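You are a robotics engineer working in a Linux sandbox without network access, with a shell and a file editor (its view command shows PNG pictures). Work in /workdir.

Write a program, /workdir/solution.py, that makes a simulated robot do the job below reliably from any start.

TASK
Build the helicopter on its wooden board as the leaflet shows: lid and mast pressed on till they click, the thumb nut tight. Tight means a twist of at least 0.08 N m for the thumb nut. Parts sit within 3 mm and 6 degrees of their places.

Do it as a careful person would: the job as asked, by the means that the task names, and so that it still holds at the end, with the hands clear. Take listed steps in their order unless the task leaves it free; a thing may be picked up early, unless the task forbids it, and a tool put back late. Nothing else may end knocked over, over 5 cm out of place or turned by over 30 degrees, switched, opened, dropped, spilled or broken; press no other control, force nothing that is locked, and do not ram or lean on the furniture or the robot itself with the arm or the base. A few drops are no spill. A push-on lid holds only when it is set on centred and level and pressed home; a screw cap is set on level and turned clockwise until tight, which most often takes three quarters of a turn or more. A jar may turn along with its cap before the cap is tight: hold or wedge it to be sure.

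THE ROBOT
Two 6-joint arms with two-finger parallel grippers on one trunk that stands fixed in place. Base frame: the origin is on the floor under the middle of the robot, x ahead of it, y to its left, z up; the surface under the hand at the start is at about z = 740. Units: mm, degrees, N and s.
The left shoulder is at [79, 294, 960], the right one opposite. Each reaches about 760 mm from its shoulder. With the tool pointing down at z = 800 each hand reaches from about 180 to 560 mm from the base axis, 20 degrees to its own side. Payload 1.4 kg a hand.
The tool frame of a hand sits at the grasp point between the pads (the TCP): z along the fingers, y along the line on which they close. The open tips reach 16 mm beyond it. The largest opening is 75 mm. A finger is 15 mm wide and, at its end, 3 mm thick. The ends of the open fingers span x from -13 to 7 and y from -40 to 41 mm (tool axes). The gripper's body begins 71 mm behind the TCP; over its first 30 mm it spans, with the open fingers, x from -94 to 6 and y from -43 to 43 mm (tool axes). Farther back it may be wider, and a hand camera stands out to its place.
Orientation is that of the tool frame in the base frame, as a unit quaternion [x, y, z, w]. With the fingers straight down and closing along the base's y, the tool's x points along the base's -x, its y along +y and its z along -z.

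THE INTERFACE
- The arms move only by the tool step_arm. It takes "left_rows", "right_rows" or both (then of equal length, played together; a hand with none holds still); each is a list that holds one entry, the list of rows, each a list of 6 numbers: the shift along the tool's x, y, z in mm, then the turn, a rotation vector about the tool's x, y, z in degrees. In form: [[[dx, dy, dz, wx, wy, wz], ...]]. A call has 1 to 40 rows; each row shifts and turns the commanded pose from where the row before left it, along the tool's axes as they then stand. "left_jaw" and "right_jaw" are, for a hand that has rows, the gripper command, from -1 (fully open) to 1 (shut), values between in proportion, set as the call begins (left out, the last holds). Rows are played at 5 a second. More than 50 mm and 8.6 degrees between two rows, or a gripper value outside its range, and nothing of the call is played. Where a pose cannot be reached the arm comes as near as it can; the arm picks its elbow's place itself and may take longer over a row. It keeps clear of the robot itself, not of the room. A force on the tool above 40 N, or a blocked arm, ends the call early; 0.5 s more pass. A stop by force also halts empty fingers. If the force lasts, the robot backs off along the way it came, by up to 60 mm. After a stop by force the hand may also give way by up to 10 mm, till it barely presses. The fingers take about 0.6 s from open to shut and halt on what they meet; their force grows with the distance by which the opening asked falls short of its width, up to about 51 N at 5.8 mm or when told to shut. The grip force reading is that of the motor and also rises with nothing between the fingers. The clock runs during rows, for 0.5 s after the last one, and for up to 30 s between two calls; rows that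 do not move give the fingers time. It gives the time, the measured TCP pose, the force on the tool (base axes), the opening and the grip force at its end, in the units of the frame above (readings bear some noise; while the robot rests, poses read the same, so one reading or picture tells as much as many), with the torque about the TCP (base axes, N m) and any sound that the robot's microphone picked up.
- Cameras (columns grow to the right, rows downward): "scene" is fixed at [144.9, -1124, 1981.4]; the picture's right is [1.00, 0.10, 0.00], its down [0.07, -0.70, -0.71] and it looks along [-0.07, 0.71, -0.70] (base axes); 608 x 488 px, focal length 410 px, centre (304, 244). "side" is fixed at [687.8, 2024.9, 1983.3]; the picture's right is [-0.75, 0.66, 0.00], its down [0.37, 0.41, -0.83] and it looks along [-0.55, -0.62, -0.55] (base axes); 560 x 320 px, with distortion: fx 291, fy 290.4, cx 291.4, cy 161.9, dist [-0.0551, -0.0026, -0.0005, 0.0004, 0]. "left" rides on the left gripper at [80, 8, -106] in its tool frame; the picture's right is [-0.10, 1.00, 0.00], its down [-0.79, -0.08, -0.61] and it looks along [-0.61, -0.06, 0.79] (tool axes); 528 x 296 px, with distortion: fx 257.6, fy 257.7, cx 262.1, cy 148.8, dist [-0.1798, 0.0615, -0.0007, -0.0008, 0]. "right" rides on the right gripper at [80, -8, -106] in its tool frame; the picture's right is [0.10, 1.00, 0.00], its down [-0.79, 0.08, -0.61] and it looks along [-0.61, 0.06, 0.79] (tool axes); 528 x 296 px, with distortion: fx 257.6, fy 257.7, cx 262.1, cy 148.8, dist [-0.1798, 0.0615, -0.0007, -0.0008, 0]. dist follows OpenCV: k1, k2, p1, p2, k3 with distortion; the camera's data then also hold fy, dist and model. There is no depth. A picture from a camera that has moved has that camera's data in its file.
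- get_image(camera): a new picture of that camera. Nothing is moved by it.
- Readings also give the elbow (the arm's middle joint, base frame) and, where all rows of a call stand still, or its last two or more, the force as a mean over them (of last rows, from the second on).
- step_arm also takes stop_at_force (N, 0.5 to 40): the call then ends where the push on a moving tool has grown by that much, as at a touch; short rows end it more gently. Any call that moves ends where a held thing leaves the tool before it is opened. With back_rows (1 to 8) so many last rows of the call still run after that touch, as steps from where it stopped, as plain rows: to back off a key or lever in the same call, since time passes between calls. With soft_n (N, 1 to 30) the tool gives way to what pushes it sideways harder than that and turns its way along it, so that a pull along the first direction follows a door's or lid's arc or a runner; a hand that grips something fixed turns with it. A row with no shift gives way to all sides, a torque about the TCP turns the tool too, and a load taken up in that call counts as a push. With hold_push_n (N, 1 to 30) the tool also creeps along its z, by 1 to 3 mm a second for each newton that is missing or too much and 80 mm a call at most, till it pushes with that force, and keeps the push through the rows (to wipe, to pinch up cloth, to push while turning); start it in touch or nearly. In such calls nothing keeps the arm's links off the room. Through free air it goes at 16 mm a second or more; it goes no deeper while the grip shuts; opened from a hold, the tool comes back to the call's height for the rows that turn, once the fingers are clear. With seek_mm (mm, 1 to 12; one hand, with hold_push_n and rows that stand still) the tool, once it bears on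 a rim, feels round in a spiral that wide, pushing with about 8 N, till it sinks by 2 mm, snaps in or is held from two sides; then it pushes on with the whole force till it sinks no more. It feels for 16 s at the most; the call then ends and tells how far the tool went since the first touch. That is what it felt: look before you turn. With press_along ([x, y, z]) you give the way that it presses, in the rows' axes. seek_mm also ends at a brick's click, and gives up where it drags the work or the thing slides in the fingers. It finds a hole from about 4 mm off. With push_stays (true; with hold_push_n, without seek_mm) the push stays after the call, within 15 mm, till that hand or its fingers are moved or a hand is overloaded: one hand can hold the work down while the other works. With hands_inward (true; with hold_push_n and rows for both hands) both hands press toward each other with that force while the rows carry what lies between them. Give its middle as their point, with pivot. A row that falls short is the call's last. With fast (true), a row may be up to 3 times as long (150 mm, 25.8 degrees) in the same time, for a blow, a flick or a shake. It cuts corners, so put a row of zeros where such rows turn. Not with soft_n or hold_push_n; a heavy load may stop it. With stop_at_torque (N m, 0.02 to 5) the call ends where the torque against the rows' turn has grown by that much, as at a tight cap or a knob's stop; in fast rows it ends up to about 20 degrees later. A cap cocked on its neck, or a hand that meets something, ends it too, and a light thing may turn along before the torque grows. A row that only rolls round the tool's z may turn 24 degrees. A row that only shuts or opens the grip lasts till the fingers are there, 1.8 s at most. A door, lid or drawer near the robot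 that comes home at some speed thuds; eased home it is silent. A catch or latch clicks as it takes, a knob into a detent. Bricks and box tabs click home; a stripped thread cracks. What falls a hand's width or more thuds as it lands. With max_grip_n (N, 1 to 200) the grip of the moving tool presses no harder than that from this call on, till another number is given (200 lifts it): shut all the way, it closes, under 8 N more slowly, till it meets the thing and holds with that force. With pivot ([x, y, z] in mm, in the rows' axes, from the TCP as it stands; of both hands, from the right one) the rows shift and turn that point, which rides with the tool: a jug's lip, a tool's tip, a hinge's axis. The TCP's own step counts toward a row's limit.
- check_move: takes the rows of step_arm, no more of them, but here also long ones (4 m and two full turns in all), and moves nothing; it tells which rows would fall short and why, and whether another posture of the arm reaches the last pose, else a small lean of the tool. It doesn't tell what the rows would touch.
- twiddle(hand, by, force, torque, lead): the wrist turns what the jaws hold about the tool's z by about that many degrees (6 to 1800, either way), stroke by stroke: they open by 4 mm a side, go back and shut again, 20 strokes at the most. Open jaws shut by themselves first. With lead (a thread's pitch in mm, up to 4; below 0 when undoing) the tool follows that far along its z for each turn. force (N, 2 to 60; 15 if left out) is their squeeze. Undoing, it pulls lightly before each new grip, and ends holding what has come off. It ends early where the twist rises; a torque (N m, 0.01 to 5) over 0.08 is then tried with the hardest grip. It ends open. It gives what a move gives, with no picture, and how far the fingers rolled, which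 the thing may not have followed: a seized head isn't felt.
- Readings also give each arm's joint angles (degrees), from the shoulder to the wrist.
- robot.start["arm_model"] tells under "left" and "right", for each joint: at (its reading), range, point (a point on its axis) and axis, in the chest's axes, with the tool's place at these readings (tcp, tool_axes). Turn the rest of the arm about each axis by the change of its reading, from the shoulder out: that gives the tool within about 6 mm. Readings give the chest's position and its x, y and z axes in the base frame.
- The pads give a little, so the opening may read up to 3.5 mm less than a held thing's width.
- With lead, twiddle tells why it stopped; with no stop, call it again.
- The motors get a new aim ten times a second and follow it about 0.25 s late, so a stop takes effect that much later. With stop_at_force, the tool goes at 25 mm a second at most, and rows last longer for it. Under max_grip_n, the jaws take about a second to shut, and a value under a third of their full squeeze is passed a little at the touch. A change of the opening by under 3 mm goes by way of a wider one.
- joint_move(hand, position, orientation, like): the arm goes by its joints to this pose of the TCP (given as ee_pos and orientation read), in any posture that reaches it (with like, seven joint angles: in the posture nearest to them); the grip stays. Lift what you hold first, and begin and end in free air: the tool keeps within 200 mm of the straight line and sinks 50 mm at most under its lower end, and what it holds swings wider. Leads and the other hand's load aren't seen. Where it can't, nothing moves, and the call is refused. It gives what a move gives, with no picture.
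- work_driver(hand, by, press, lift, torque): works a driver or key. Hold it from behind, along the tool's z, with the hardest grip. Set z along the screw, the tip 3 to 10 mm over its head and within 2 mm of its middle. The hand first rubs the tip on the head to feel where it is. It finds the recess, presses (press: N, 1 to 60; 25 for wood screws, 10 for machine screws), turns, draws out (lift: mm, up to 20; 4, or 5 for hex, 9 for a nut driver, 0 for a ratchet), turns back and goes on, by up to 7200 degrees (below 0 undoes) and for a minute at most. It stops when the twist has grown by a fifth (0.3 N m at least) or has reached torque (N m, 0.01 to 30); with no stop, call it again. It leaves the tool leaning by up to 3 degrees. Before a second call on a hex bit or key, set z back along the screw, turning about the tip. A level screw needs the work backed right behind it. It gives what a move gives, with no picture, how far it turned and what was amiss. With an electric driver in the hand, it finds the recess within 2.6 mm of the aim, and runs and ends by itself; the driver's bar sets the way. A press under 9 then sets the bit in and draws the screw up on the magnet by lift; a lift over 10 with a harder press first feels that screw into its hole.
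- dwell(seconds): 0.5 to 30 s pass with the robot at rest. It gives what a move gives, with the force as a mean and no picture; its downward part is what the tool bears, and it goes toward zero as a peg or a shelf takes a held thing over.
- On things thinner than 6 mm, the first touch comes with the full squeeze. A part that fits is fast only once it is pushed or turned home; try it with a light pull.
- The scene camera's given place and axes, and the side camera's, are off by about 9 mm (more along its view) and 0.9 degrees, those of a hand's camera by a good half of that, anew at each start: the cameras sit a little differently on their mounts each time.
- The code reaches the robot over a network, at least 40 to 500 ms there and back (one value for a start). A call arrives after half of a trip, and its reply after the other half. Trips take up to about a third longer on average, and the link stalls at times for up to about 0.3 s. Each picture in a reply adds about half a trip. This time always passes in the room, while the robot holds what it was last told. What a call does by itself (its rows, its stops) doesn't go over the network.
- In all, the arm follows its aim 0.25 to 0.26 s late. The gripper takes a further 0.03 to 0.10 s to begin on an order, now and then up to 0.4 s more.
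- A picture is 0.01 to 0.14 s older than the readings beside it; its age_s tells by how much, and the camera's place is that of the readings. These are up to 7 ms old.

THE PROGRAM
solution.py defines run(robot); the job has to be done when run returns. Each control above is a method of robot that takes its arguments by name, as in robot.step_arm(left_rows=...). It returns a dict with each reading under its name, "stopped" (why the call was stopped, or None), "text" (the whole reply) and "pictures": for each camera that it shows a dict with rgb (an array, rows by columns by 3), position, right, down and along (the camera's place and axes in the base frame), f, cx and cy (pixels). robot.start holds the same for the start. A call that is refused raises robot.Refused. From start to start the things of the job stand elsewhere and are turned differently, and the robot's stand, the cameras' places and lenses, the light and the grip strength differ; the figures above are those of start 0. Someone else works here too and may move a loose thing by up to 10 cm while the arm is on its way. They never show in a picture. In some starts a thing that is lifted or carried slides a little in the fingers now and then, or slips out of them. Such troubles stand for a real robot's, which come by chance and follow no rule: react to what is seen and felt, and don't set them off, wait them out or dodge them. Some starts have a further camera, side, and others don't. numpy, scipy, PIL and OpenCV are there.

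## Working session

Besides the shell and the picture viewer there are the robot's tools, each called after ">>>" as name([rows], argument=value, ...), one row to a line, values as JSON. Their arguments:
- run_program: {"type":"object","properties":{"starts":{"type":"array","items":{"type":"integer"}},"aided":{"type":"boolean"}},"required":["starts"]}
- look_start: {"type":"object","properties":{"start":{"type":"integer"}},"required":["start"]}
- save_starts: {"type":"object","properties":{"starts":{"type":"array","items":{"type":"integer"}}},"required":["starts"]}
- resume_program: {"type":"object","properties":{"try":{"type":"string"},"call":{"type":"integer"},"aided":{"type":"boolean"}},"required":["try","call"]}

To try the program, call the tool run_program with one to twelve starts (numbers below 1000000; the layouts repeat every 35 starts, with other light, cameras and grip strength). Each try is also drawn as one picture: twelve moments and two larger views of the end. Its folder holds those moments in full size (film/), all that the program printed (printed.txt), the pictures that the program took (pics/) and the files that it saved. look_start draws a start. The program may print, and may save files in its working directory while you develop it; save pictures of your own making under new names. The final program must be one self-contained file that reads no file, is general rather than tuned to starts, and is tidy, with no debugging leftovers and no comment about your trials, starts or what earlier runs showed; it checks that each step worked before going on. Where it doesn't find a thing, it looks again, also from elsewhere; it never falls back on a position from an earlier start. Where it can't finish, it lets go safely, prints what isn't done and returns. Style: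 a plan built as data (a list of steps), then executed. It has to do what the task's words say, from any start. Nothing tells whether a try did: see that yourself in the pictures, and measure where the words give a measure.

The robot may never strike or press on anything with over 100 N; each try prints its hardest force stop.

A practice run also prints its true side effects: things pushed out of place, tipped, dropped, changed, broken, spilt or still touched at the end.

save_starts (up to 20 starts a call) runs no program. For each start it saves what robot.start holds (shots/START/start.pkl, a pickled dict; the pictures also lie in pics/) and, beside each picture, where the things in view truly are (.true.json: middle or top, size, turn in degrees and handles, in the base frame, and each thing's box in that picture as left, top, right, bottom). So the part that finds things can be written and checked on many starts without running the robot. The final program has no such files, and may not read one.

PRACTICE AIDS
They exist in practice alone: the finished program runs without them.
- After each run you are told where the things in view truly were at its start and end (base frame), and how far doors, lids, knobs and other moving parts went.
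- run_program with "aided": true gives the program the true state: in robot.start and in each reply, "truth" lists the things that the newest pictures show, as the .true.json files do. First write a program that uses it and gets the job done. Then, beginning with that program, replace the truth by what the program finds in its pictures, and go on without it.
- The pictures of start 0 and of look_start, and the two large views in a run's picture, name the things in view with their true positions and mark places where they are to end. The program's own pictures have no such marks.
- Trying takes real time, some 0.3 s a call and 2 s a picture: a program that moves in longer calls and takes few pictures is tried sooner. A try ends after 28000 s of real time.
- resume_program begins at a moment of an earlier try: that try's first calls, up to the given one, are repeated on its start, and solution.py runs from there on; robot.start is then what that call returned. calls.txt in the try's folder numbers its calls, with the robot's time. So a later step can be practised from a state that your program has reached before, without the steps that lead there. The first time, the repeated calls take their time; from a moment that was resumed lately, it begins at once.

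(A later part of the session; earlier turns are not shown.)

```bash
cd /workdir && cat src/f_world.py src/g_arm.py
```

```text
# ---------------------------------------------------------------- estimation

STATES = 200


class Room:
    """The root of all frames. It keeps the covariance of their errors, as a Kalman filter does."""
    T = np.eye(4)

    def __init__(self):
        self.room, self.frames, self.P = self, [], np.zeros((STATES, STATES))

    def slope(self):
        return np.zeros((6, STATES))

    def enrol(self, frame, count):
        first = sum(len(f.slots) for f in self.frames)
        self.frames.append(frame)
        return np.arange(first, first + count)

    def mix(self, slots, rows, noise=0.0):
        """Makes the errors in the slots a linear mix of all errors, and adds fresh noise to them."""
        self.P[slots] = rows @ self.P
        self.P[:, slots] = self.P @ rows.T
        self.P[np.ix_(slots, slots)] += noise


class Frame:
    """An estimated pose that rides on another."""

    def __init__(self, parent, local, sigma):
        self.room = parent.room
        self.slots = self.room.enrol(self, len(sigma))
        self.put(parent, local, sigma)

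    @property
    def T(self):
        return self.parent.T @ self.local

    def put(self, parent, local, sigma):
        self.parent, self.local = parent, local
        self.room.mix(self.slots, np.zeros((len(sigma), STATES)), np.diag(np.square(sigma)))

    def own_slope(self):
        return np.eye(6)

    def slope(self):
        """The frame's step, in its own axes, for each of the errors."""
        H = carry(self.local) @ self.parent.slope()
        H[:, self.slots] += self.own_slope()
        return H

    def correct(self, step):
        self.local = self.local @ step_of(step)

    def seen_from(self, other):
        T = inv(other.T) @ self.T
        return T, self.slope() - carry(T) @ other.slope()

    def doubt(self, other):
        H = self.seen_from(other)[1]
        return H @ self.room.P @ H.T

    def ride(self, parent):
        """Stays where it is, and from now on moves with the new parent."""
        self.local, H = self.seen_from(parent)
        self.parent = parent
        self.room.mix(self.slots, H)

    def rename(self, twin):
        """Takes for its frame another one in which it looks the same."""
        self.room.mix(self.slots, carry(twin) @ np.eye(STATES)[self.slots])
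        self.local = self.local @ twin

    def loosen(self, sigma, about=np.eye(4)):
        """Allows that it has moved a little, in the axes of a pose within its own frame."""
        C = carry(inv(about)) * sigma
        self.room.P[np.ix_(self.slots, self.slots)] += C @ C.T

    def unroll(self, degrees, point, axis):
        """Allows that it has turned a little about an axis within its own frame."""
        step = degrees * np.r_[np.radians(np.cross(point, axis)), axis]
        self.room.P[np.ix_(self.slots, self.slots)] += np.outer(step, step)

    def observe(self, other, T, info, pull=0.0):
        """Takes in what is known, in information form, of its step from the pose T within the other frame."""
        P, done = self.room.P, np.zeros(STATES)
        for _ in range(2):
            now, H = self.seen_from(other)
            gain = P @ H.T @ np.linalg.inv(np.eye(6) + info @ H @ P @ H.T)
            step = gain @ (pull + info @ (H @ done - gap(T, now))) - done
            for frame in self.room.frames:
                frame.correct(step[frame.slots])
            done += step
        P = P - gain @ info @ H @ P
        self.room.P = (P + P.T) / 2

    def pin(self, other, T, sigma, about=np.eye(4)):
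        """Takes in that it lies at T within the other frame, so closely in the axes of a pose within its own."""
        C = carry(about) / np.array(sigma)[:, None]
        self.observe(other, T, C.T @ C)


class Tool(Frame):
    """Where a tool truly is. The readings miss the joints' zeros, their sag, and play that changes as the arm moves."""
    ZEROS, SAG = (1, 1, 1, 3, 3, 3), (0.3, 0.3, 2, 2)
    PLAY = np.array([0.15, 0.08, 0.08, 0.15, 0.2, 0.2, 0.4, 0.4, 0.4, 0.1, 0.1, 0.1])

    def __init__(self, room, chain, q):
        self.chain, self.q, self.errors = chain, q, np.zeros(22)
        self.foot = pose(chain.point[0])
        base = Frame(room, self.foot, (8, 8, 6, 0.6, 0.6, 0.1))
        super().__init__(base, self.model(q), np.r_[self.ZEROS, self.SAG, self.PLAY])

    def bend(self, q):
        """By how much the joints differ from their readings."""
        return self.errors[:6] + np.r_[0, self.errors[6:10], 0] * self.chain.weight(q) + self.errors[10:16]

    def model(self, q):
        return inv(self.foot) @ self.chain.forward(q + self.bend(q)) @ step_of(self.errors[16:])

    def own_slope(self):
        J = self.chain.jacobian(self.q + self.bend(self.q))
        return np.c_[J, (J * self.chain.weight(self.q))[:, 1:5], J, np.eye(6)]

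    def correct(self, step):
        self.errors += step
        self.local = self.model(self.q)

    def read(self, q, jolt=0.0):
        change = np.abs(q - self.q)
        keep = np.full(12, np.exp(-change.max() / 15 - jolt))
        keep[0] *= np.exp(-change[0] / 0.7)
        slots = self.slots[10:]
        self.room.mix(slots, keep[:, None] * np.eye(STATES)[slots], np.diag((1 - keep ** 2) * self.PLAY ** 2))
        self.errors[10:] *= keep
        self.q, self.local = q, self.model(q)

    def at(self, q):
        return self.parent.T @ self.model(q)

    def roughly_for(self, T):
        """About the joint readings that put the tool at a pose, or at each of a stack of poses."""
        return self.chain.inverse(self.foot @ inv(self.parent.T) @ T @ inv(step_of(self.errors[16:]))) - self.errors[:6]

    def readings_for(self, T):
        true = self.roughly_for(T) + self.errors[:6]
        return true if np.isnan(true).any() else true - self.bend(true - self.bend(true))


class Thing(Frame):
    def __init__(self, room, name):
        super().__init__(room, np.eye(4), np.zeros(6))
        self.name, self.kind, self.shape = name, KINDS[name], KINDS[name].shape
        self.known = self.built = False
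        self.guided = False  # whether it is in its guide, but not yet home
        self.oriented, self.relays, self.fittings, self.setbacks = True, 0, 0, 0
        self.match = 0.0  # the best that it has matched a picture since it was last missed
        self.lift = 25.0 if self.kind.stands else 35.0  # how far it is lifted straight up

    def lies_at(self, T, mm, degrees):
        """It rests on the table, about there."""
        self.put(self.room, T, (mm, mm, 0.15, 0.1, 0.1, degrees if self.kind.period else 0))
        self.known, self.guided = True, False

    def take_in(self, camera, fit):
        keep = np.r_[np.ones(5), self.kind.shows_turn]
        self.observe(camera, fit.expected, fit.info * np.outer(keep, keep), fit.pull * keep)
        self.match = max(self.match, fit.match)


# ---------------------------------------------------------------- arms


class Trouble(Exception):
    """Something did not go as planned."""


def reading(reply, hand):
    return pose(reply[hand + "_ee_pos"], Rotation.from_quat(reply[hand + "_orientation"]).as_matrix())


def camera_pose(picture):
    return pose(picture["position"], Rotation.from_matrix(np.c_[picture["right"], picture["down"], picture["along"]]).as_matrix())


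class Arm:
    """An arm with its gripper and camera. It aims at true poses, by way of the joint readings that they take."""

    def __init__(self, robot, room, hand, sounds):
        start = robot.start
        self.robot, self.hand, self.chain, self.sounds = robot, hand, Chain(start, hand), sounds
        self.command, self.lead = reading(start, hand), np.zeros(6)  # the lead is what the command needs over the reading
        self.in_step = True  # whether the robot's own commanded pose is known to be this one
        self.tool = Tool(room, self.chain, self.chain.inverse(self.command))
        self.mount = inv(self.command) @ camera_pose(start["pictures"][hand])
        self.camera = Frame(self.tool, self.mount, (3.5, 3.5, 6, 0.5, 0.5, 0.5))
        self.view = View(start["pictures"][hand], self.camera.T)
        self.opening, self.load, self.hold = start[hand + "_gripper_width"], None, None
        self.force = np.array(start[hand + "_ft_force"])
        self.failures = []
        self.outward = np.sign(self.chain.point[0, 1])
        self.home = pose((285, 450 * self.outward, 1005), turn((0, 0, 35 * self.outward)) @ turn((0, -12, 0)) @ DOWN)

    @property
    def q(self):
        return self.tool.q

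    def read(self, T):
        q = self.chain.inverse(T)
        if not np.isnan(q).any():
            self.tool.read(q)

    def call(self, control, **arguments):
        """Calls one of the robot's controls, and counts the catches that are heard to snap in or pop open."""
        try:
            reply = getattr(self.robot, control)(**arguments)
        except self.robot.Refused as refusal:
            self.command, self.in_step = self.chain.forward(self.q), False
            raise Trouble(f"a call was refused: {refusal}") from refusal
        self.sounds.update({sound: str(reply.get("heard")).count(sound) for sound in ("snap", "pop")})
        return reply

    def picture(self):
        picture = self.call("get_image", camera=self.hand)["pictures"][self.hand]
        self.read(camera_pose(picture) @ inv(self.mount))
        self.view = View(picture, self.camera.T)
        return self.view

    def play(self, path, opening=None, rest=1, learn=0.6, **options):
        """Commands joint readings, one for each row. In free air it learns from where the arm comes to rest."""
        if not (self.chain.margin(np.reshape(path, (-1, 6))) > -3).all():
            raise Trouble(f"the {self.hand} arm cannot reach")
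        if opening is not None:
            options[self.hand + "_jaw"] = float(np.clip(1 - 2 * opening / WIDEST, -1, 1))
        rows = []
        for q in path:
            start, self.command = self.command, self.chain.forward(q) @ step_of(self.lead)
            count = int((np.linalg.norm(gap(start, self.command).reshape(2, 3), axis=1) / (49, 8.4)).max()) + 1
            poses = [blend(start, self.command, k / count) for k in range(count + 1)]
            rows += [gap(A, B).tolist() for A, B in zip(poses, poses[1:])]
        rows += [[0.0] * 6] * rest
        for first in range(0, len(rows), 40):
            reply = self.call("step_arm", **{self.hand + "_rows": [rows[first:first + 40]]}, **options)
            now = reading(reply, self.hand)
            self.read(now)
            self.opening, self.force = reply[self.hand + "_gripper_width"], np.array(reply[self.hand + "_ft_force"])
            short = next((value for key, value in reply.items() if "out of reach" in key), None)
            if short or reply["stopped"] or "seek_mm" in options:
                self.command, self.lead, self.in_step = now, np.zeros(6), False
                if short or not options.keys() & {"seek_mm", "stop_at_torque"}:
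                    raise Trouble(f"the {self.hand} arm was stopped: {short or reply['stopped']}")
                return reply["stopped"]
        lag = gap(now, self.command)
        if learn and not self.in_step:
            self.command, self.in_step = now, norm(self.force) < 8
        elif learn and (norm(lag[:3]) > 12 or norm(lag[3:]) > 4):
            self.in_step = False
            raise Trouble(f"the {self.hand} arm is held back by {norm(lag[:3]):.0f} mm")
        else:
            self.lead += learn * (lag - self.lead)

    def steer(self, stops, pace=1.0, **options):
        """Goes by way of joint readings, easing into and out of each."""
        path = []
        for here, there in zip([self.q, *stops], stops):
            if not self.chain.margin(there) > -3:
                raise Trouble(f"the {self.hand} arm cannot reach")
            line = [self.chain.forward(here + s * (there - here)) for s in np.linspace(0, 1, 7)]
            steps = np.array([gap(A, B) for A, B in zip(line, line[1:])]).reshape(6, 2, 3)
            count = int(np.ceil(max((6 * np.linalg.norm(steps, axis=2) / (42, 7.5)).max(), np.abs(there - here).max() / 8) / pace))
            speeds = np.r_[0.3, 0.7, np.ones(count - 2), 0.7, 0.3] if count > 1 else np.ones(1)
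            path += [here + s * (there - here) for s in np.cumsum(speeds) / speeds.sum()]
        self.lead *= 0.3
        self.play(path, **options)

    def glide(self, T, stride=8.0, **options):
        """Moves the tool in a straight line, by so many millimetres for each row."""
        start, miss = self.tool.T, gap(self.tool.T, T)
        count = int(max(norm(miss[:3]), 3 * norm(miss[3:])) / stride) + 1
        self.play([self.tool.readings_for(blend(start, T, (k + 1) / count)) for k in range(count)], **options)

    def settle(self, T, within=1.2):
        """Glides to a pose, and nudges the tool if its pads come to rest too far off. It eases off what it comes down on."""
        free, lead = self.force[2], self.lead.copy()
        for _ in range(3):
            if norm(apply(self.tool.T, PAD) - apply(T, PAD)) > within or norm(gap(self.tool.T, T)[3:]) > 1.5:
                self.glide(T)
                if self.force[2] - free > 8:
                    self.lead = lead
                    return self.glide(raised(T, self.tool.T[2, 3] - T[2, 3] + 1), learn=0)

    def wiggle(self, start, rise, sway=2.2):
        """Moves up or down from a pose while swaying to all sides, so that a part on a peg or rod does not bind."""
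        lean = start[:3, 2] * (1, 1, 0)
        forth = unit(lean + 0.01 * X)
        sways = [s * sway * way for way in (forth, np.cross(UP, forth)) for s in (1, 0, -1, 0)]
        count = 4 * int(np.ceil(max(abs(rise) / 6, 2)))
        shifts = [rise * (k + 1) / count * UP + np.sign(rise) * 2 * lean + sways[k % 8] for k in range(count)]
        self.play([self.tool.readings_for(shifted(start, d)) for d in shifts], learn=0)

    def bear_down(self, force, *poses):
        """Commands the joints so far past each of the poses that the pads push straight down there with a force."""
        torques = self.chain.torques(self.q, apply(self.tool.T, PAD), -force * UP)
        self.play([self.tool.readings_for(T) + np.degrees(torques / STIFFNESS) for T in poses], learn=0)

    def seek(self, width):
        """Feels round with the load, which stands on a rim, and pushes it lightly into the hole."""
        self.play([], rest=2, hold_push_n=3, seek_mm=width, press_along=(-self.tool.T[2, :3]).tolist())

    def jaws(self, opening, force=200):
        self.play([], opening, rest=4, learn=0, max_grip_n=force)

    def links(self, q):
        shift = self.tool.parent.T @ inv(self.tool.foot)
        return list(zip(self.chain.links, shift @ self.chain.moves(q + self.tool.errors[:6])[1:4]))

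    def bodies(self):
        """All that moves with the arm, as it stands."""
        return gripper(self.tool.T, self.opening) + self.links(self.q) + ([(self.load.shape, self.load.T)] if self.load else [])

    def strain(self, T):
        """A cost for each of a stack of tool poses, which grows toward the ends of the joints' travel."""
        margin = self.chain.margin(self.tool.roughly_for(T))
        return np.where(margin > 5, (np.maximum(24 - margin, 0) / 12) ** 2, np.inf)

    @contextlib.contextmanager
    def trying(self, T):
        """Notes a tool pose as one to shun if what is done there fails."""
        try:
            yield
        except Trouble:
            self.failures.append(T)
            raise

    def shunning(self, T):
        """A cost for each of a stack of tool poses, which is high near those that have failed."""
        return sum(4 * np.exp(-(((T - failed)[:, :3] * (3, 3, 3, 0.025)) ** 2).sum((1, 2))) for failed in self.failures)

    def room_at(self, T, opening, obstacles, load=(), reach=20.0):
        """How much room the arm has, up to the reach, with its tool at a pose. The load is in the tool's frame."""
        q = self.tool.roughly_for(T)
        if not self.chain.margin(q) > -2:
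            return -1.0
        hand, links = gripper(T, opening) + [(shape, T @ local) for shape, local in load], self.links(q)
        reach = min(reach, *(apply(P, shape.corners)[:, 2].min() - TABLE for shape, P in hand + links[2:]))
        trunk = [(TRUNK, self.tool.parent.T @ inv(self.tool.foot))]
        for bodies, others in ((hand + links, obstacles), (hand + links[2:], trunk), (hand, links[:1])):
            reach = clearance(bodies, others, reach) if reach > 0 else -1.0
        return reach
```

```bash
cd /workdir && cat src/a_geom.py src/b_shape.py src/c_vision.py
```

```text
import collections
import contextlib
import copy
import functools
import itertools

import cv2
import numpy as np
from scipy.sparse.csgraph import dijkstra
from scipy.spatial import ConvexHull
from scipy.spatial.transform import Rotation

# ---------------------------------------------------------------- geometry

DOWN = np.diag([-1.0, 1.0, -1.0])
X, Y, UP = np.eye(3)
TABLE = 740.0


def turn(vec):
    """Rotation matrix of a rotation vector in degrees."""
    return cv2.Rodrigues(np.radians(np.asarray(vec, float)))[0]


def turn_of(R):
    """Rotation vector in degrees of a rotation matrix."""
    return np.degrees(Rotation.from_matrix(R[:3, :3]).as_rotvec())


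def pose(p=(0, 0, 0), R=None):
    T = np.eye(4)
    T[:3, 3] = p
    if R is not None:
        T[:3, :3] = R
    return T


def flat(x, y, z, yaw=0.0):
    return pose((x, y, z), turn((0, 0, yaw)))


def inv(T):
    return pose(-T[:3, :3].T @ T[:3, 3], T[:3, :3].T)


def apply(T, P):
    return np.asarray(P, float) @ T[:3, :3].T + T[:3, 3]


def step_of(d):
    """Pose of a shift and a turn, six numbers in mm and degrees."""
    return pose(d[:3], turn(d[3:]))


def gap(A, B):
    """The six numbers that lead from pose A to pose B, in A's axes."""
    D = inv(A) @ B
    return np.r_[D[:3, 3], turn_of(D)]


def carry(T):
    """Turns a small step of a frame into that of the frame which rides on it at T."""
    back = T[:3, :3].T
    return np.block([[back, back @ np.radians(np.cross(np.eye(3), T[:3, 3])).T], [np.zeros((3, 3)), back]])


def shifted(T, d):
    return pose(T[:3, 3] + d, T[:3, :3])


def raised(T, height):
    return shifted(T, height * UP)


def backed(T, distance):
    return shifted(T, -distance * T[:3, 2])


def blend(A, B, s):
    return pose(A[:3, 3] + s * (B[:3, 3] - A[:3, 3]), A[:3, :3] @ turn(s * gap(A, B)[3:]))


def yaw_of(T):
    return np.degrees(np.arctan2(T[1, 0] - T[0, 1], T[0, 0] + T[1, 1]))


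def wrap(angle, period=360.0):
    return (angle + period / 2) % period - period / 2


def unit(v):
    v = np.asarray(v, float)
    return v / np.maximum(np.linalg.norm(v, axis=-1, keepdims=True), 1e-12)


def norm(v):
    return float(np.linalg.norm(v))


def portions(stack, size=2000):
    """Cuts a long stack into short ones, which take less memory to work on."""
    return np.array_split(stack, len(stack) // size + 1)


# ---------------------------------------------------------------- shapes


def rect(w, d, z, x=0.0, y=0.0):
    return np.array([(x + a * w / 2, y + b * d / 2, z) for a, b in ((1, 1), (-1, 1), (-1, -1), (1, -1))])


def ring(r, z, x=0.0, y=0.0, n=24):
    a = np.arange(n) * 2 * np.pi / n
    r = r * (1 + 3.3 / n ** 2)
    return np.c_[x + r * np.cos(a), y + r * np.sin(a), np.full(n, float(z))]


def box(w, d, z0, z1, x=0.0, y=0.0):
    return np.vstack([rect(w, d, z0, x, y), rect(w, d, z1, x, y)])


def drum(r, z0, z1, x=0.0, y=0.0, n=24):
    return np.vstack([ring(r, z0, x, y, n), ring(r, z1, x, y, n)])


def rod(r, a, b, n=16):
    a, b = np.array(a, float), np.array(b, float)
    z = unit(b - a)
    x = unit(np.cross((0.0, 1.0, 0.0), z))
    return apply(pose(a, np.c_[x, np.cross(z, x), z]), drum(r, 0, norm(b - a), n=n))


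def ball(r, middle):
    return middle + 1.06 * r * unit([d for d in itertools.product((-1, 0, 1), repeat=3) if any(d)])


def sliced(line, spacing):
    """Evenly spread points along the line between two points."""
    a, b = line
    count = max(1, round(norm(b - a) / spacing))
    return a + np.outer((np.arange(count) + 0.5) / count, b - a)


class Solid:
    """A convex piece: its planes, and its edges with the two faces that meet there."""

    def __init__(self, points):
        points = np.array(points, float)
        hull = ConvexHull(points)
        self.points = points[hull.vertices]
        self.planes = hull.equations[np.unique(hull.equations.round(4) + 0.0, axis=0, return_index=True)[1]]
        self.low, self.high = points.min(0), points.max(0)
        self.middle = (self.low + self.high) / 2
        self.radius = np.linalg.norm(self.points - self.middle, axis=1).max()
        normals, self.edges = hull.equations[:, :3], []
        for i, (corners, others) in enumerate(zip(hull.simplices, hull.neighbors)):
            for k, j in enumerate(others):
                if j > i and normals[i] @ normals[j] < 0.9999:
                    self.edges.append((points[np.delete(corners, k)], normals[i], normals[j]))

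    def distance(self, P, reach):
        """About how far the nearest of the points lies from this piece; below zero inside."""
        outside = np.maximum(self.low - P, P - self.high).max(1)
        near = outside < reach
        if not near.any():
            return reach
        return np.maximum((P[near] @ self.planes[:, :3].T + self.planes[:, 3]).max(1), outside[near]).min()

    def hides(self, eye, P, grow):
        """Which of the points lie behind this piece, as seen from the eye."""
        D = P - eye
        near = passes(eye, D, self.middle, self.radius + 2 * max(grow, 0))
        if near.any():
            rate = D[near] @ self.planes[:, :3].T
            rate[np.abs(rate) < 1e-9] = 1e-9
            t = (grow - self.planes[:, 3] - self.planes[:, :3] @ eye) / rate
            near[near] = np.where(rate < 0, t, 0).max(1, initial=0) < np.where(rate > 0, t, 1).min(1, initial=1)
        return near


def passes(eye, D, middle, radius):
    """Which of the lines of sight pass through a ball."""
    along = np.clip(D @ (middle - eye) / (D * D).sum(1), 0, 1)
    return np.linalg.norm(eye + along[:, None] * D - middle, axis=1) < radius


class Shape:
    """Convex pieces whose edges show in pictures, plain ones whose edges don't, further outlines, and drawn lines."""

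    def __init__(self, solids, plain=(), outlines=(), drawn=(), spacing=1.5, skin=3.0):
        self.solids = [Solid(s) for s in solids]
        edges = [(*e, 0) for s in self.solids for e in s.edges]
        self.solids += [Solid(s) for s in plain]
        for thin, lines in enumerate((outlines, drawn)):
            for line, facing in lines:
                pieces = zip(line, np.roll(line, -1, 0)) if len(line) > 2 else [line]
                edges += [(piece, facing, facing, thin) for piece in pieces]
        rows = [np.zeros((0, 14))]
        for (a, b), m, n, thin in edges:
            P = sliced((a, b), spacing)
            rows.append(np.c_[P, np.tile(np.r_[unit(b - a), m, n, norm(b - a) / len(P), thin], (len(P), 1))])
        rows = np.vstack(rows)
        self.P, self.tangent, self.face_a, self.face_b = (rows[:, k:k + 3] for k in (0, 3, 6, 9))
        self.length, self.thin = rows[:, 12], rows[:, 13] > 0
        bend = (self.face_a * self.face_b).sum(1)
        self.sharp = (bend < 0.85) | (bend > 0.9999)
        self.corners = np.vstack([s.points for s in self.solids])
        P = np.vstack([self.corners] + [sliced(e[0], skin) for s in self.solids for e in s.edges])
        self.skin = P[np.unique(P // skin, axis=0, return_index=True)[1]]
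        self.low, self.high = P.min(0), P.max(0)
        self.middle = (self.low + self.high) / 2
        self.radius = np.linalg.norm(P - self.middle, axis=1).max()

    def distance(self, P, reach):
        P = P[np.maximum(self.low - P, P - self.high).max(1) < reach]
        return min(reach, *(s.distance(P, reach) for s in self.solids)) if len(P) else reach

    def hides(self, eye, P, grow):
        out = np.zeros(len(P), bool)
        if passes(eye, P - eye, self.middle, self.radius + 5).any():
            for solid in self.solids:
                out |= solid.hides(eye, P, grow)
        return out


def balls(bodies):
    """The middles and radii of balls round bodies."""
    middles = np.einsum("nij,nj->ni", np.array([T for _, T in bodies])[:, :3], [(*shape.middle, 1) for shape, _ in bodies])
    return middles, np.array([shape.radius for shape, _ in bodies])


def clearance(bodies, others, reach=20.0):
    """The least distance, up to the reach, between two lists of (shape, pose)."""
    if not (bodies and others):
        return reach
    (m, r), (n, s) = balls(bodies), balls(others)
    for i, j in np.argwhere(np.linalg.norm(m[:, None] - n, axis=2) < r[:, None] + s + reach):
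        (a, A), (b, B) = bodies[i], others[j]
        D = inv(B) @ A
        P = apply(D, a.skin)
        if max((P.min(0) - b.high).max(), (b.low - P.max(0)).max()) < reach:
            reach = max(min(b.distance(P, reach), a.distance(apply(inv(D), b.skin), reach)), -1)
            if reach < 0:
                break
    return reach


# ---------------------------------------------------------------- vision


class View:
    """A picture with its camera's lens and pose."""

    def __init__(self, picture, T):
        self.T = T
        self.rgb = np.asarray(picture["rgb"], np.float32)
        self.size = np.array(self.rgb.shape[1::-1])
        self.f = np.array([picture["f"], picture.get("fy", picture["f"])])
        self.centre = np.array([picture["cx"], picture["cy"]]) - 0.5
        self.dist = np.array(picture.get("dist", np.zeros(5)), float)
        smooth = cv2.GaussianBlur(np.sqrt(self.rgb + 12) * 22, (0, 0), 0.6)
        self.slope = [cv2.Sobel(smooth, cv2.CV_32F, *d, scale=1 / 8) for d in ((1, 0), (0, 1))]
        self.grain = max(0.5, float(np.percentile(np.linalg.norm(self.slope[0], axis=2), 30)))
        self.maps = {}

    def pixels(self, C):
        """Pixels of points in the camera's frame."""
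        x, y = np.moveaxis(C[..., :2] / np.maximum(C[..., 2:], 1e-3), -1, 0)
        k1, k2, p1, p2, k3 = self.dist
        r = x * x + y * y
        s = np.minimum(r, 2.2)
        k = 1 + s * (k1 + s * (k2 + s * k3))
        u = x * k + 2 * p1 * x * y + p2 * (s + 2 * x * x)
        v = y * k + 2 * p2 * x * y + p1 * (s + 2 * y * y)
        return np.where((r < 4)[..., None], np.stack([u, v], -1) * self.f + self.centre, -1e4)

    def project(self, P):
        return self.pixels(apply(inv(self.T), P))

    def inside(self, uv, margin=2.0):
        return ((uv > margin) & (uv < self.size - 1 - margin)).all(-1)

    def rays(self, uv):
        K = np.array([[self.f[0], 0, self.centre[0]], [0, self.f[1], self.centre[1]], [0, 0, 1]])
        stop = (cv2.TERM_CRITERIA_COUNT, 20, 0)
        xy = cv2.undistortPointsIter(np.reshape(uv, (-1, 1, 2)).astype(float), K, self.dist, None, None, stop)[:, 0]
        return unit(np.c_[xy, np.ones(len(xy))]) @ self.T[:3, :3].T

    def on_plane(self, uv, z):
        D = self.rays(uv)
        return self.T[:3, 3] + D * ((z - self.T[2, 3]) / np.minimum(D[:, 2], -1e-3))[:, None]

    def hidden(self, P, screens):
        """Which of the points lie behind any of the screens, each a shape, its pose and a margin round it."""
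        out = np.zeros(len(P), bool)
        for shape, T, grow in screens:
            back = inv(T)
            out |= shape.hides(apply(back, self.T[:3, 3]), apply(back, P), grow)
        return out

    def edge_map(self, reach):
        """For eight directions, how clearly an edge runs within that many pixels of each pixel."""
        if reach not in self.maps:
            if reach == 0:
                layers = []
                for a in np.arange(8) * np.pi / 8:
                    across = np.linalg.norm(self.slope[0] * np.cos(a) + self.slope[1] * np.sin(a), axis=2)
                    along = np.linalg.norm(self.slope[1] * np.cos(a) - self.slope[0] * np.sin(a), axis=2)
                    kernel = cv2.warpAffine(np.pad(np.ones((5, 1), np.float32), ((1, 1), (3, 3))),
                                            cv2.getRotationMatrix2D((3, 3), -np.degrees(a), 1), (7, 7))
                    m = np.maximum(cv2.filter2D(across - along, -1, kernel / kernel.sum()) - 0.5 * self.grain, 0)
                    peak = m / np.maximum(cv2.dilate(m, np.ones((3, 3))), 1e-3)
                    layers.append(m / (m + 3 * self.grain) * peak ** 2)
            else:
                disc = cv2.getStructuringElement(cv2.MORPH_ELLIPSE, (2 * reach + 1,) * 2)
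                layers = [cv2.GaussianBlur(cv2.dilate(m, disc), (0, 0), 0.6 * reach) for m in self.edge_map(0)]
            self.maps[reach] = np.array(layers, np.float32)
        return self.maps[reach]


class Edges:
    """The points on a shape's edges that a view shows, and how they move with the shape."""

    def __init__(self, view, shape, T, screens=(), most=400, margin=2.0):
        to_camera = inv(view.T) @ T
        sight = unit(inv(to_camera)[:3, 3] - shape.P)
        a, b = (shape.face_a * sight).sum(1), (shape.face_b * sight).sum(1)
        index = np.flatnonzero((a * b < 0) | (shape.sharp & (np.maximum(a, b) > 0.05)))
        index = index[view.inside(view.pixels(apply(to_camera, shape.P[index])), margin)]
        C = apply(to_camera, shape.P[index])
        run = (view.pixels(C + 0.1 * shape.tangent[index] @ to_camera[:3, :3].T) - view.pixels(C)) / 0.1
        covered = np.cumsum(np.linalg.norm(run, axis=1) * shape.length[index])
        keep = np.diff(covered // max(1.5, covered.max(initial=0) / most), prepend=-1) > 0
        keep[keep] = ~view.hidden(apply(T, shape.P[index[keep]]), [(shape, T, -0.15), *screens])
        self.view, self.P, self.thin = view, shape.P[index[keep]], shape.thin[index[keep]]
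        self.normal = unit(run[keep])[:, ::-1] * (1, -1)
        self.put(T)

    def put(self, T):
        """Works out the pixels for a pose of the shape, and their change with a step in its own axes."""
        to_camera = inv(self.view.T) @ T
        C = apply(to_camera, self.P)
        self.uv = self.view.pixels(C)
        moved = np.stack([self.view.pixels(C + 0.01 * e) - self.uv for e in to_camera[:3, :3].T], -1) / 0.01
        self.slope = np.concatenate([moved, np.radians(np.cross(self.P[:, None], moved))], -1)

    def scores(self, uv, reach):
        """Mean edge strength at the points, for a stack of places that they may have."""
        layer = np.round(np.arctan2(self.normal[:, 1], self.normal[:, 0]) * 8 / np.pi).astype(int) % 8
        u, v = np.moveaxis(np.clip(uv + 0.5, 0, self.view.size - 1).astype(np.int32), -1, 0)
        return self.view.edge_map(reach)[layer, v, u].mean(-1)

    def measure(self, reach):
        """Finds the three clearest edges across each point; keeps where they lie and how clear they are."""
        s = np.arange(-reach - 1.5, reach + 1.6, 0.5)
        tangent = self.normal[:, ::-1] * (1, -1)
        at = (self.uv[:, None, None] + s[None, :, None, None] * self.normal[:, None, None]
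              + np.array([-1.2, 0, 1.2])[None, None, :, None] * tangent[:, None, None]).astype(np.float32)
        at = at.reshape(len(self.P), -1, 2)
        gx, gy = (cv2.remap(g, at, None, cv2.INTER_CUBIC).reshape(len(self.P), len(s), 3, 3).mean(2) for g in self.view.slope)
        nx, ny = self.normal[:, 0, None, None], self.normal[:, 1, None, None]
        across = gx * nx + gy * ny
        groove = np.maximum(across[:, 4:] - across[:, :-4], 0).sum(2) * 0.4
        m = np.where(self.thin[:, None], groove, np.linalg.norm(across[:, 2:-2], axis=2))
        along, s = np.linalg.norm(gy * nx - gx * ny, axis=2)[:, 2:-2], s[2:-2]
        left, mid, right = m[:, :-2], m[:, 1:-1], m[:, 2:]
        clear = np.maximum(mid - along[:, 1:-1] - 0.7 * self.view.grain, 0) * ((mid > left) & (mid >= right))
        offset = s[1:-1] + 0.25 * (right - left) / np.maximum(2 * mid - left - right, 1e-6)
        best = np.argsort(-clear / (1 + (s[1:-1] / reach) ** 2), axis=1)[:, :3]
        clear = np.take_along_axis(clear, best, 1)
        self.clear = clear / (clear + 3 * self.view.grain)
        self.found = (self.uv * self.normal).sum(1)[:, None] + np.clip(np.take_along_axis(offset, best, 1), -reach, reach)

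    def residuals(self, width):
        r = self.found - (self.uv * self.normal).sum(1)[:, None]
        w = self.clear / (1 + (r / width) ** 2) ** 2
        pick = np.arange(len(r)), w.argmax(1)
        return r[pick], w[pick]


def search(view, shape, T, doubt, screens=()):
    """The pose within the doubt (a covariance) at which the shape's edges fit the picture best."""
    edges = Edges(view, shape, T, screens, most=160, margin=-5)
    if len(edges.P) < 6:
        return T
    values, vectors = np.linalg.eigh(doubt)
    root = vectors * np.sqrt(np.maximum(values, 0))
    J = edges.slope @ root
    across = np.einsum("ni,nij->nj", edges.normal, J)
    pixels = across.T @ across / len(J)
    volume = np.sqrt(np.linalg.det(np.eye(6) + pixels / 1.5))
    if volume < 1.5:
        return T
    rng = np.random.default_rng(0)
    Z = np.vstack([np.zeros(6), 1.3 * rng.normal(size=(int(np.clip(40 * volume, 300, 12000)), 6))])
    middle, slope = edges.uv.astype(np.float32), J.reshape(-1, 6).T.astype(np.float32)
    for reach, keep in ((3, 60), (2, 30), (1, 12), (1, 4), (0, 1))[2 if volume < 12 else 0:]:
        scores = [edges.scores(middle + (z @ slope).reshape(len(z), -1, 2), reach) for z in portions(Z.astype(np.float32), 800)]
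        Z = Z[np.argsort(0.004 * (Z * Z).sum(1) - np.concatenate(scores))[:keep]]
        if keep > 1:
            scatter = np.linalg.cholesky(np.linalg.inv(4 * np.eye(6) + pixels / (0.55 * reach) ** 2))
            Z = np.vstack([Z, np.repeat(Z, 720 // keep, 0) + rng.normal(size=(720 // keep * keep, 6)) @ scatter.T])
    return T @ step_of(root @ Z[0])


class Fit:
    """Where a picture puts a shape, how well it matches there, and what that tells about the expected pose."""

    def __init__(self, view, shape, expected, doubt, screens=(), start=None):
        self.T = search(view, shape, expected, doubt, screens) if start is None else start
        self.expected = inv(view.T) @ expected
        self.info, self.pull, self.match, self.seen = np.zeros((6, 6)), np.zeros(6), 0.0, 0
        for reach in (2.5, 2.0, 1.5):
            edges = Edges(view, shape, self.T, screens)
            if len(edges.P) < 6:
                return
            edges.measure(reach)
            for width in np.linspace(0.7 * reach, 0.45 * reach, 3):
                r, w = edges.residuals(width)
                w = 3.0 * w * min(1, 14 / max(w.sum(), 1))
                J = np.einsum("ni,nij->nj", edges.normal, edges.slope)
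                self.info = J.T @ (J * w[:, None])
                self.pull = J.T @ (w * r) + self.info @ gap(expected, self.T)
                step = doubt @ np.linalg.solve(np.eye(6) + self.info @ doubt, self.pull)
                self.T = expected @ step_of(step)
                edges.put(self.T)
        self.match, self.seen = edges.residuals(1.0)[1].mean(), len(edges.P)
        self.surprise = step @ np.linalg.solve(doubt + 1e-6 * np.eye(6), step)
        # An outline may be drawn a little wide or narrow, so its size tells little about its distance.
        sight = np.r_[edges.P.mean(0) - (inv(self.T) @ view.T)[:3, 3], 0, 0, 0]
        along = self.info @ sight
        share = along / (sight @ along + edges.uv.var(0).sum())
        self.info, self.pull = self.info - np.outer(share, along), self.pull - share * (sight @ self.pull)
```

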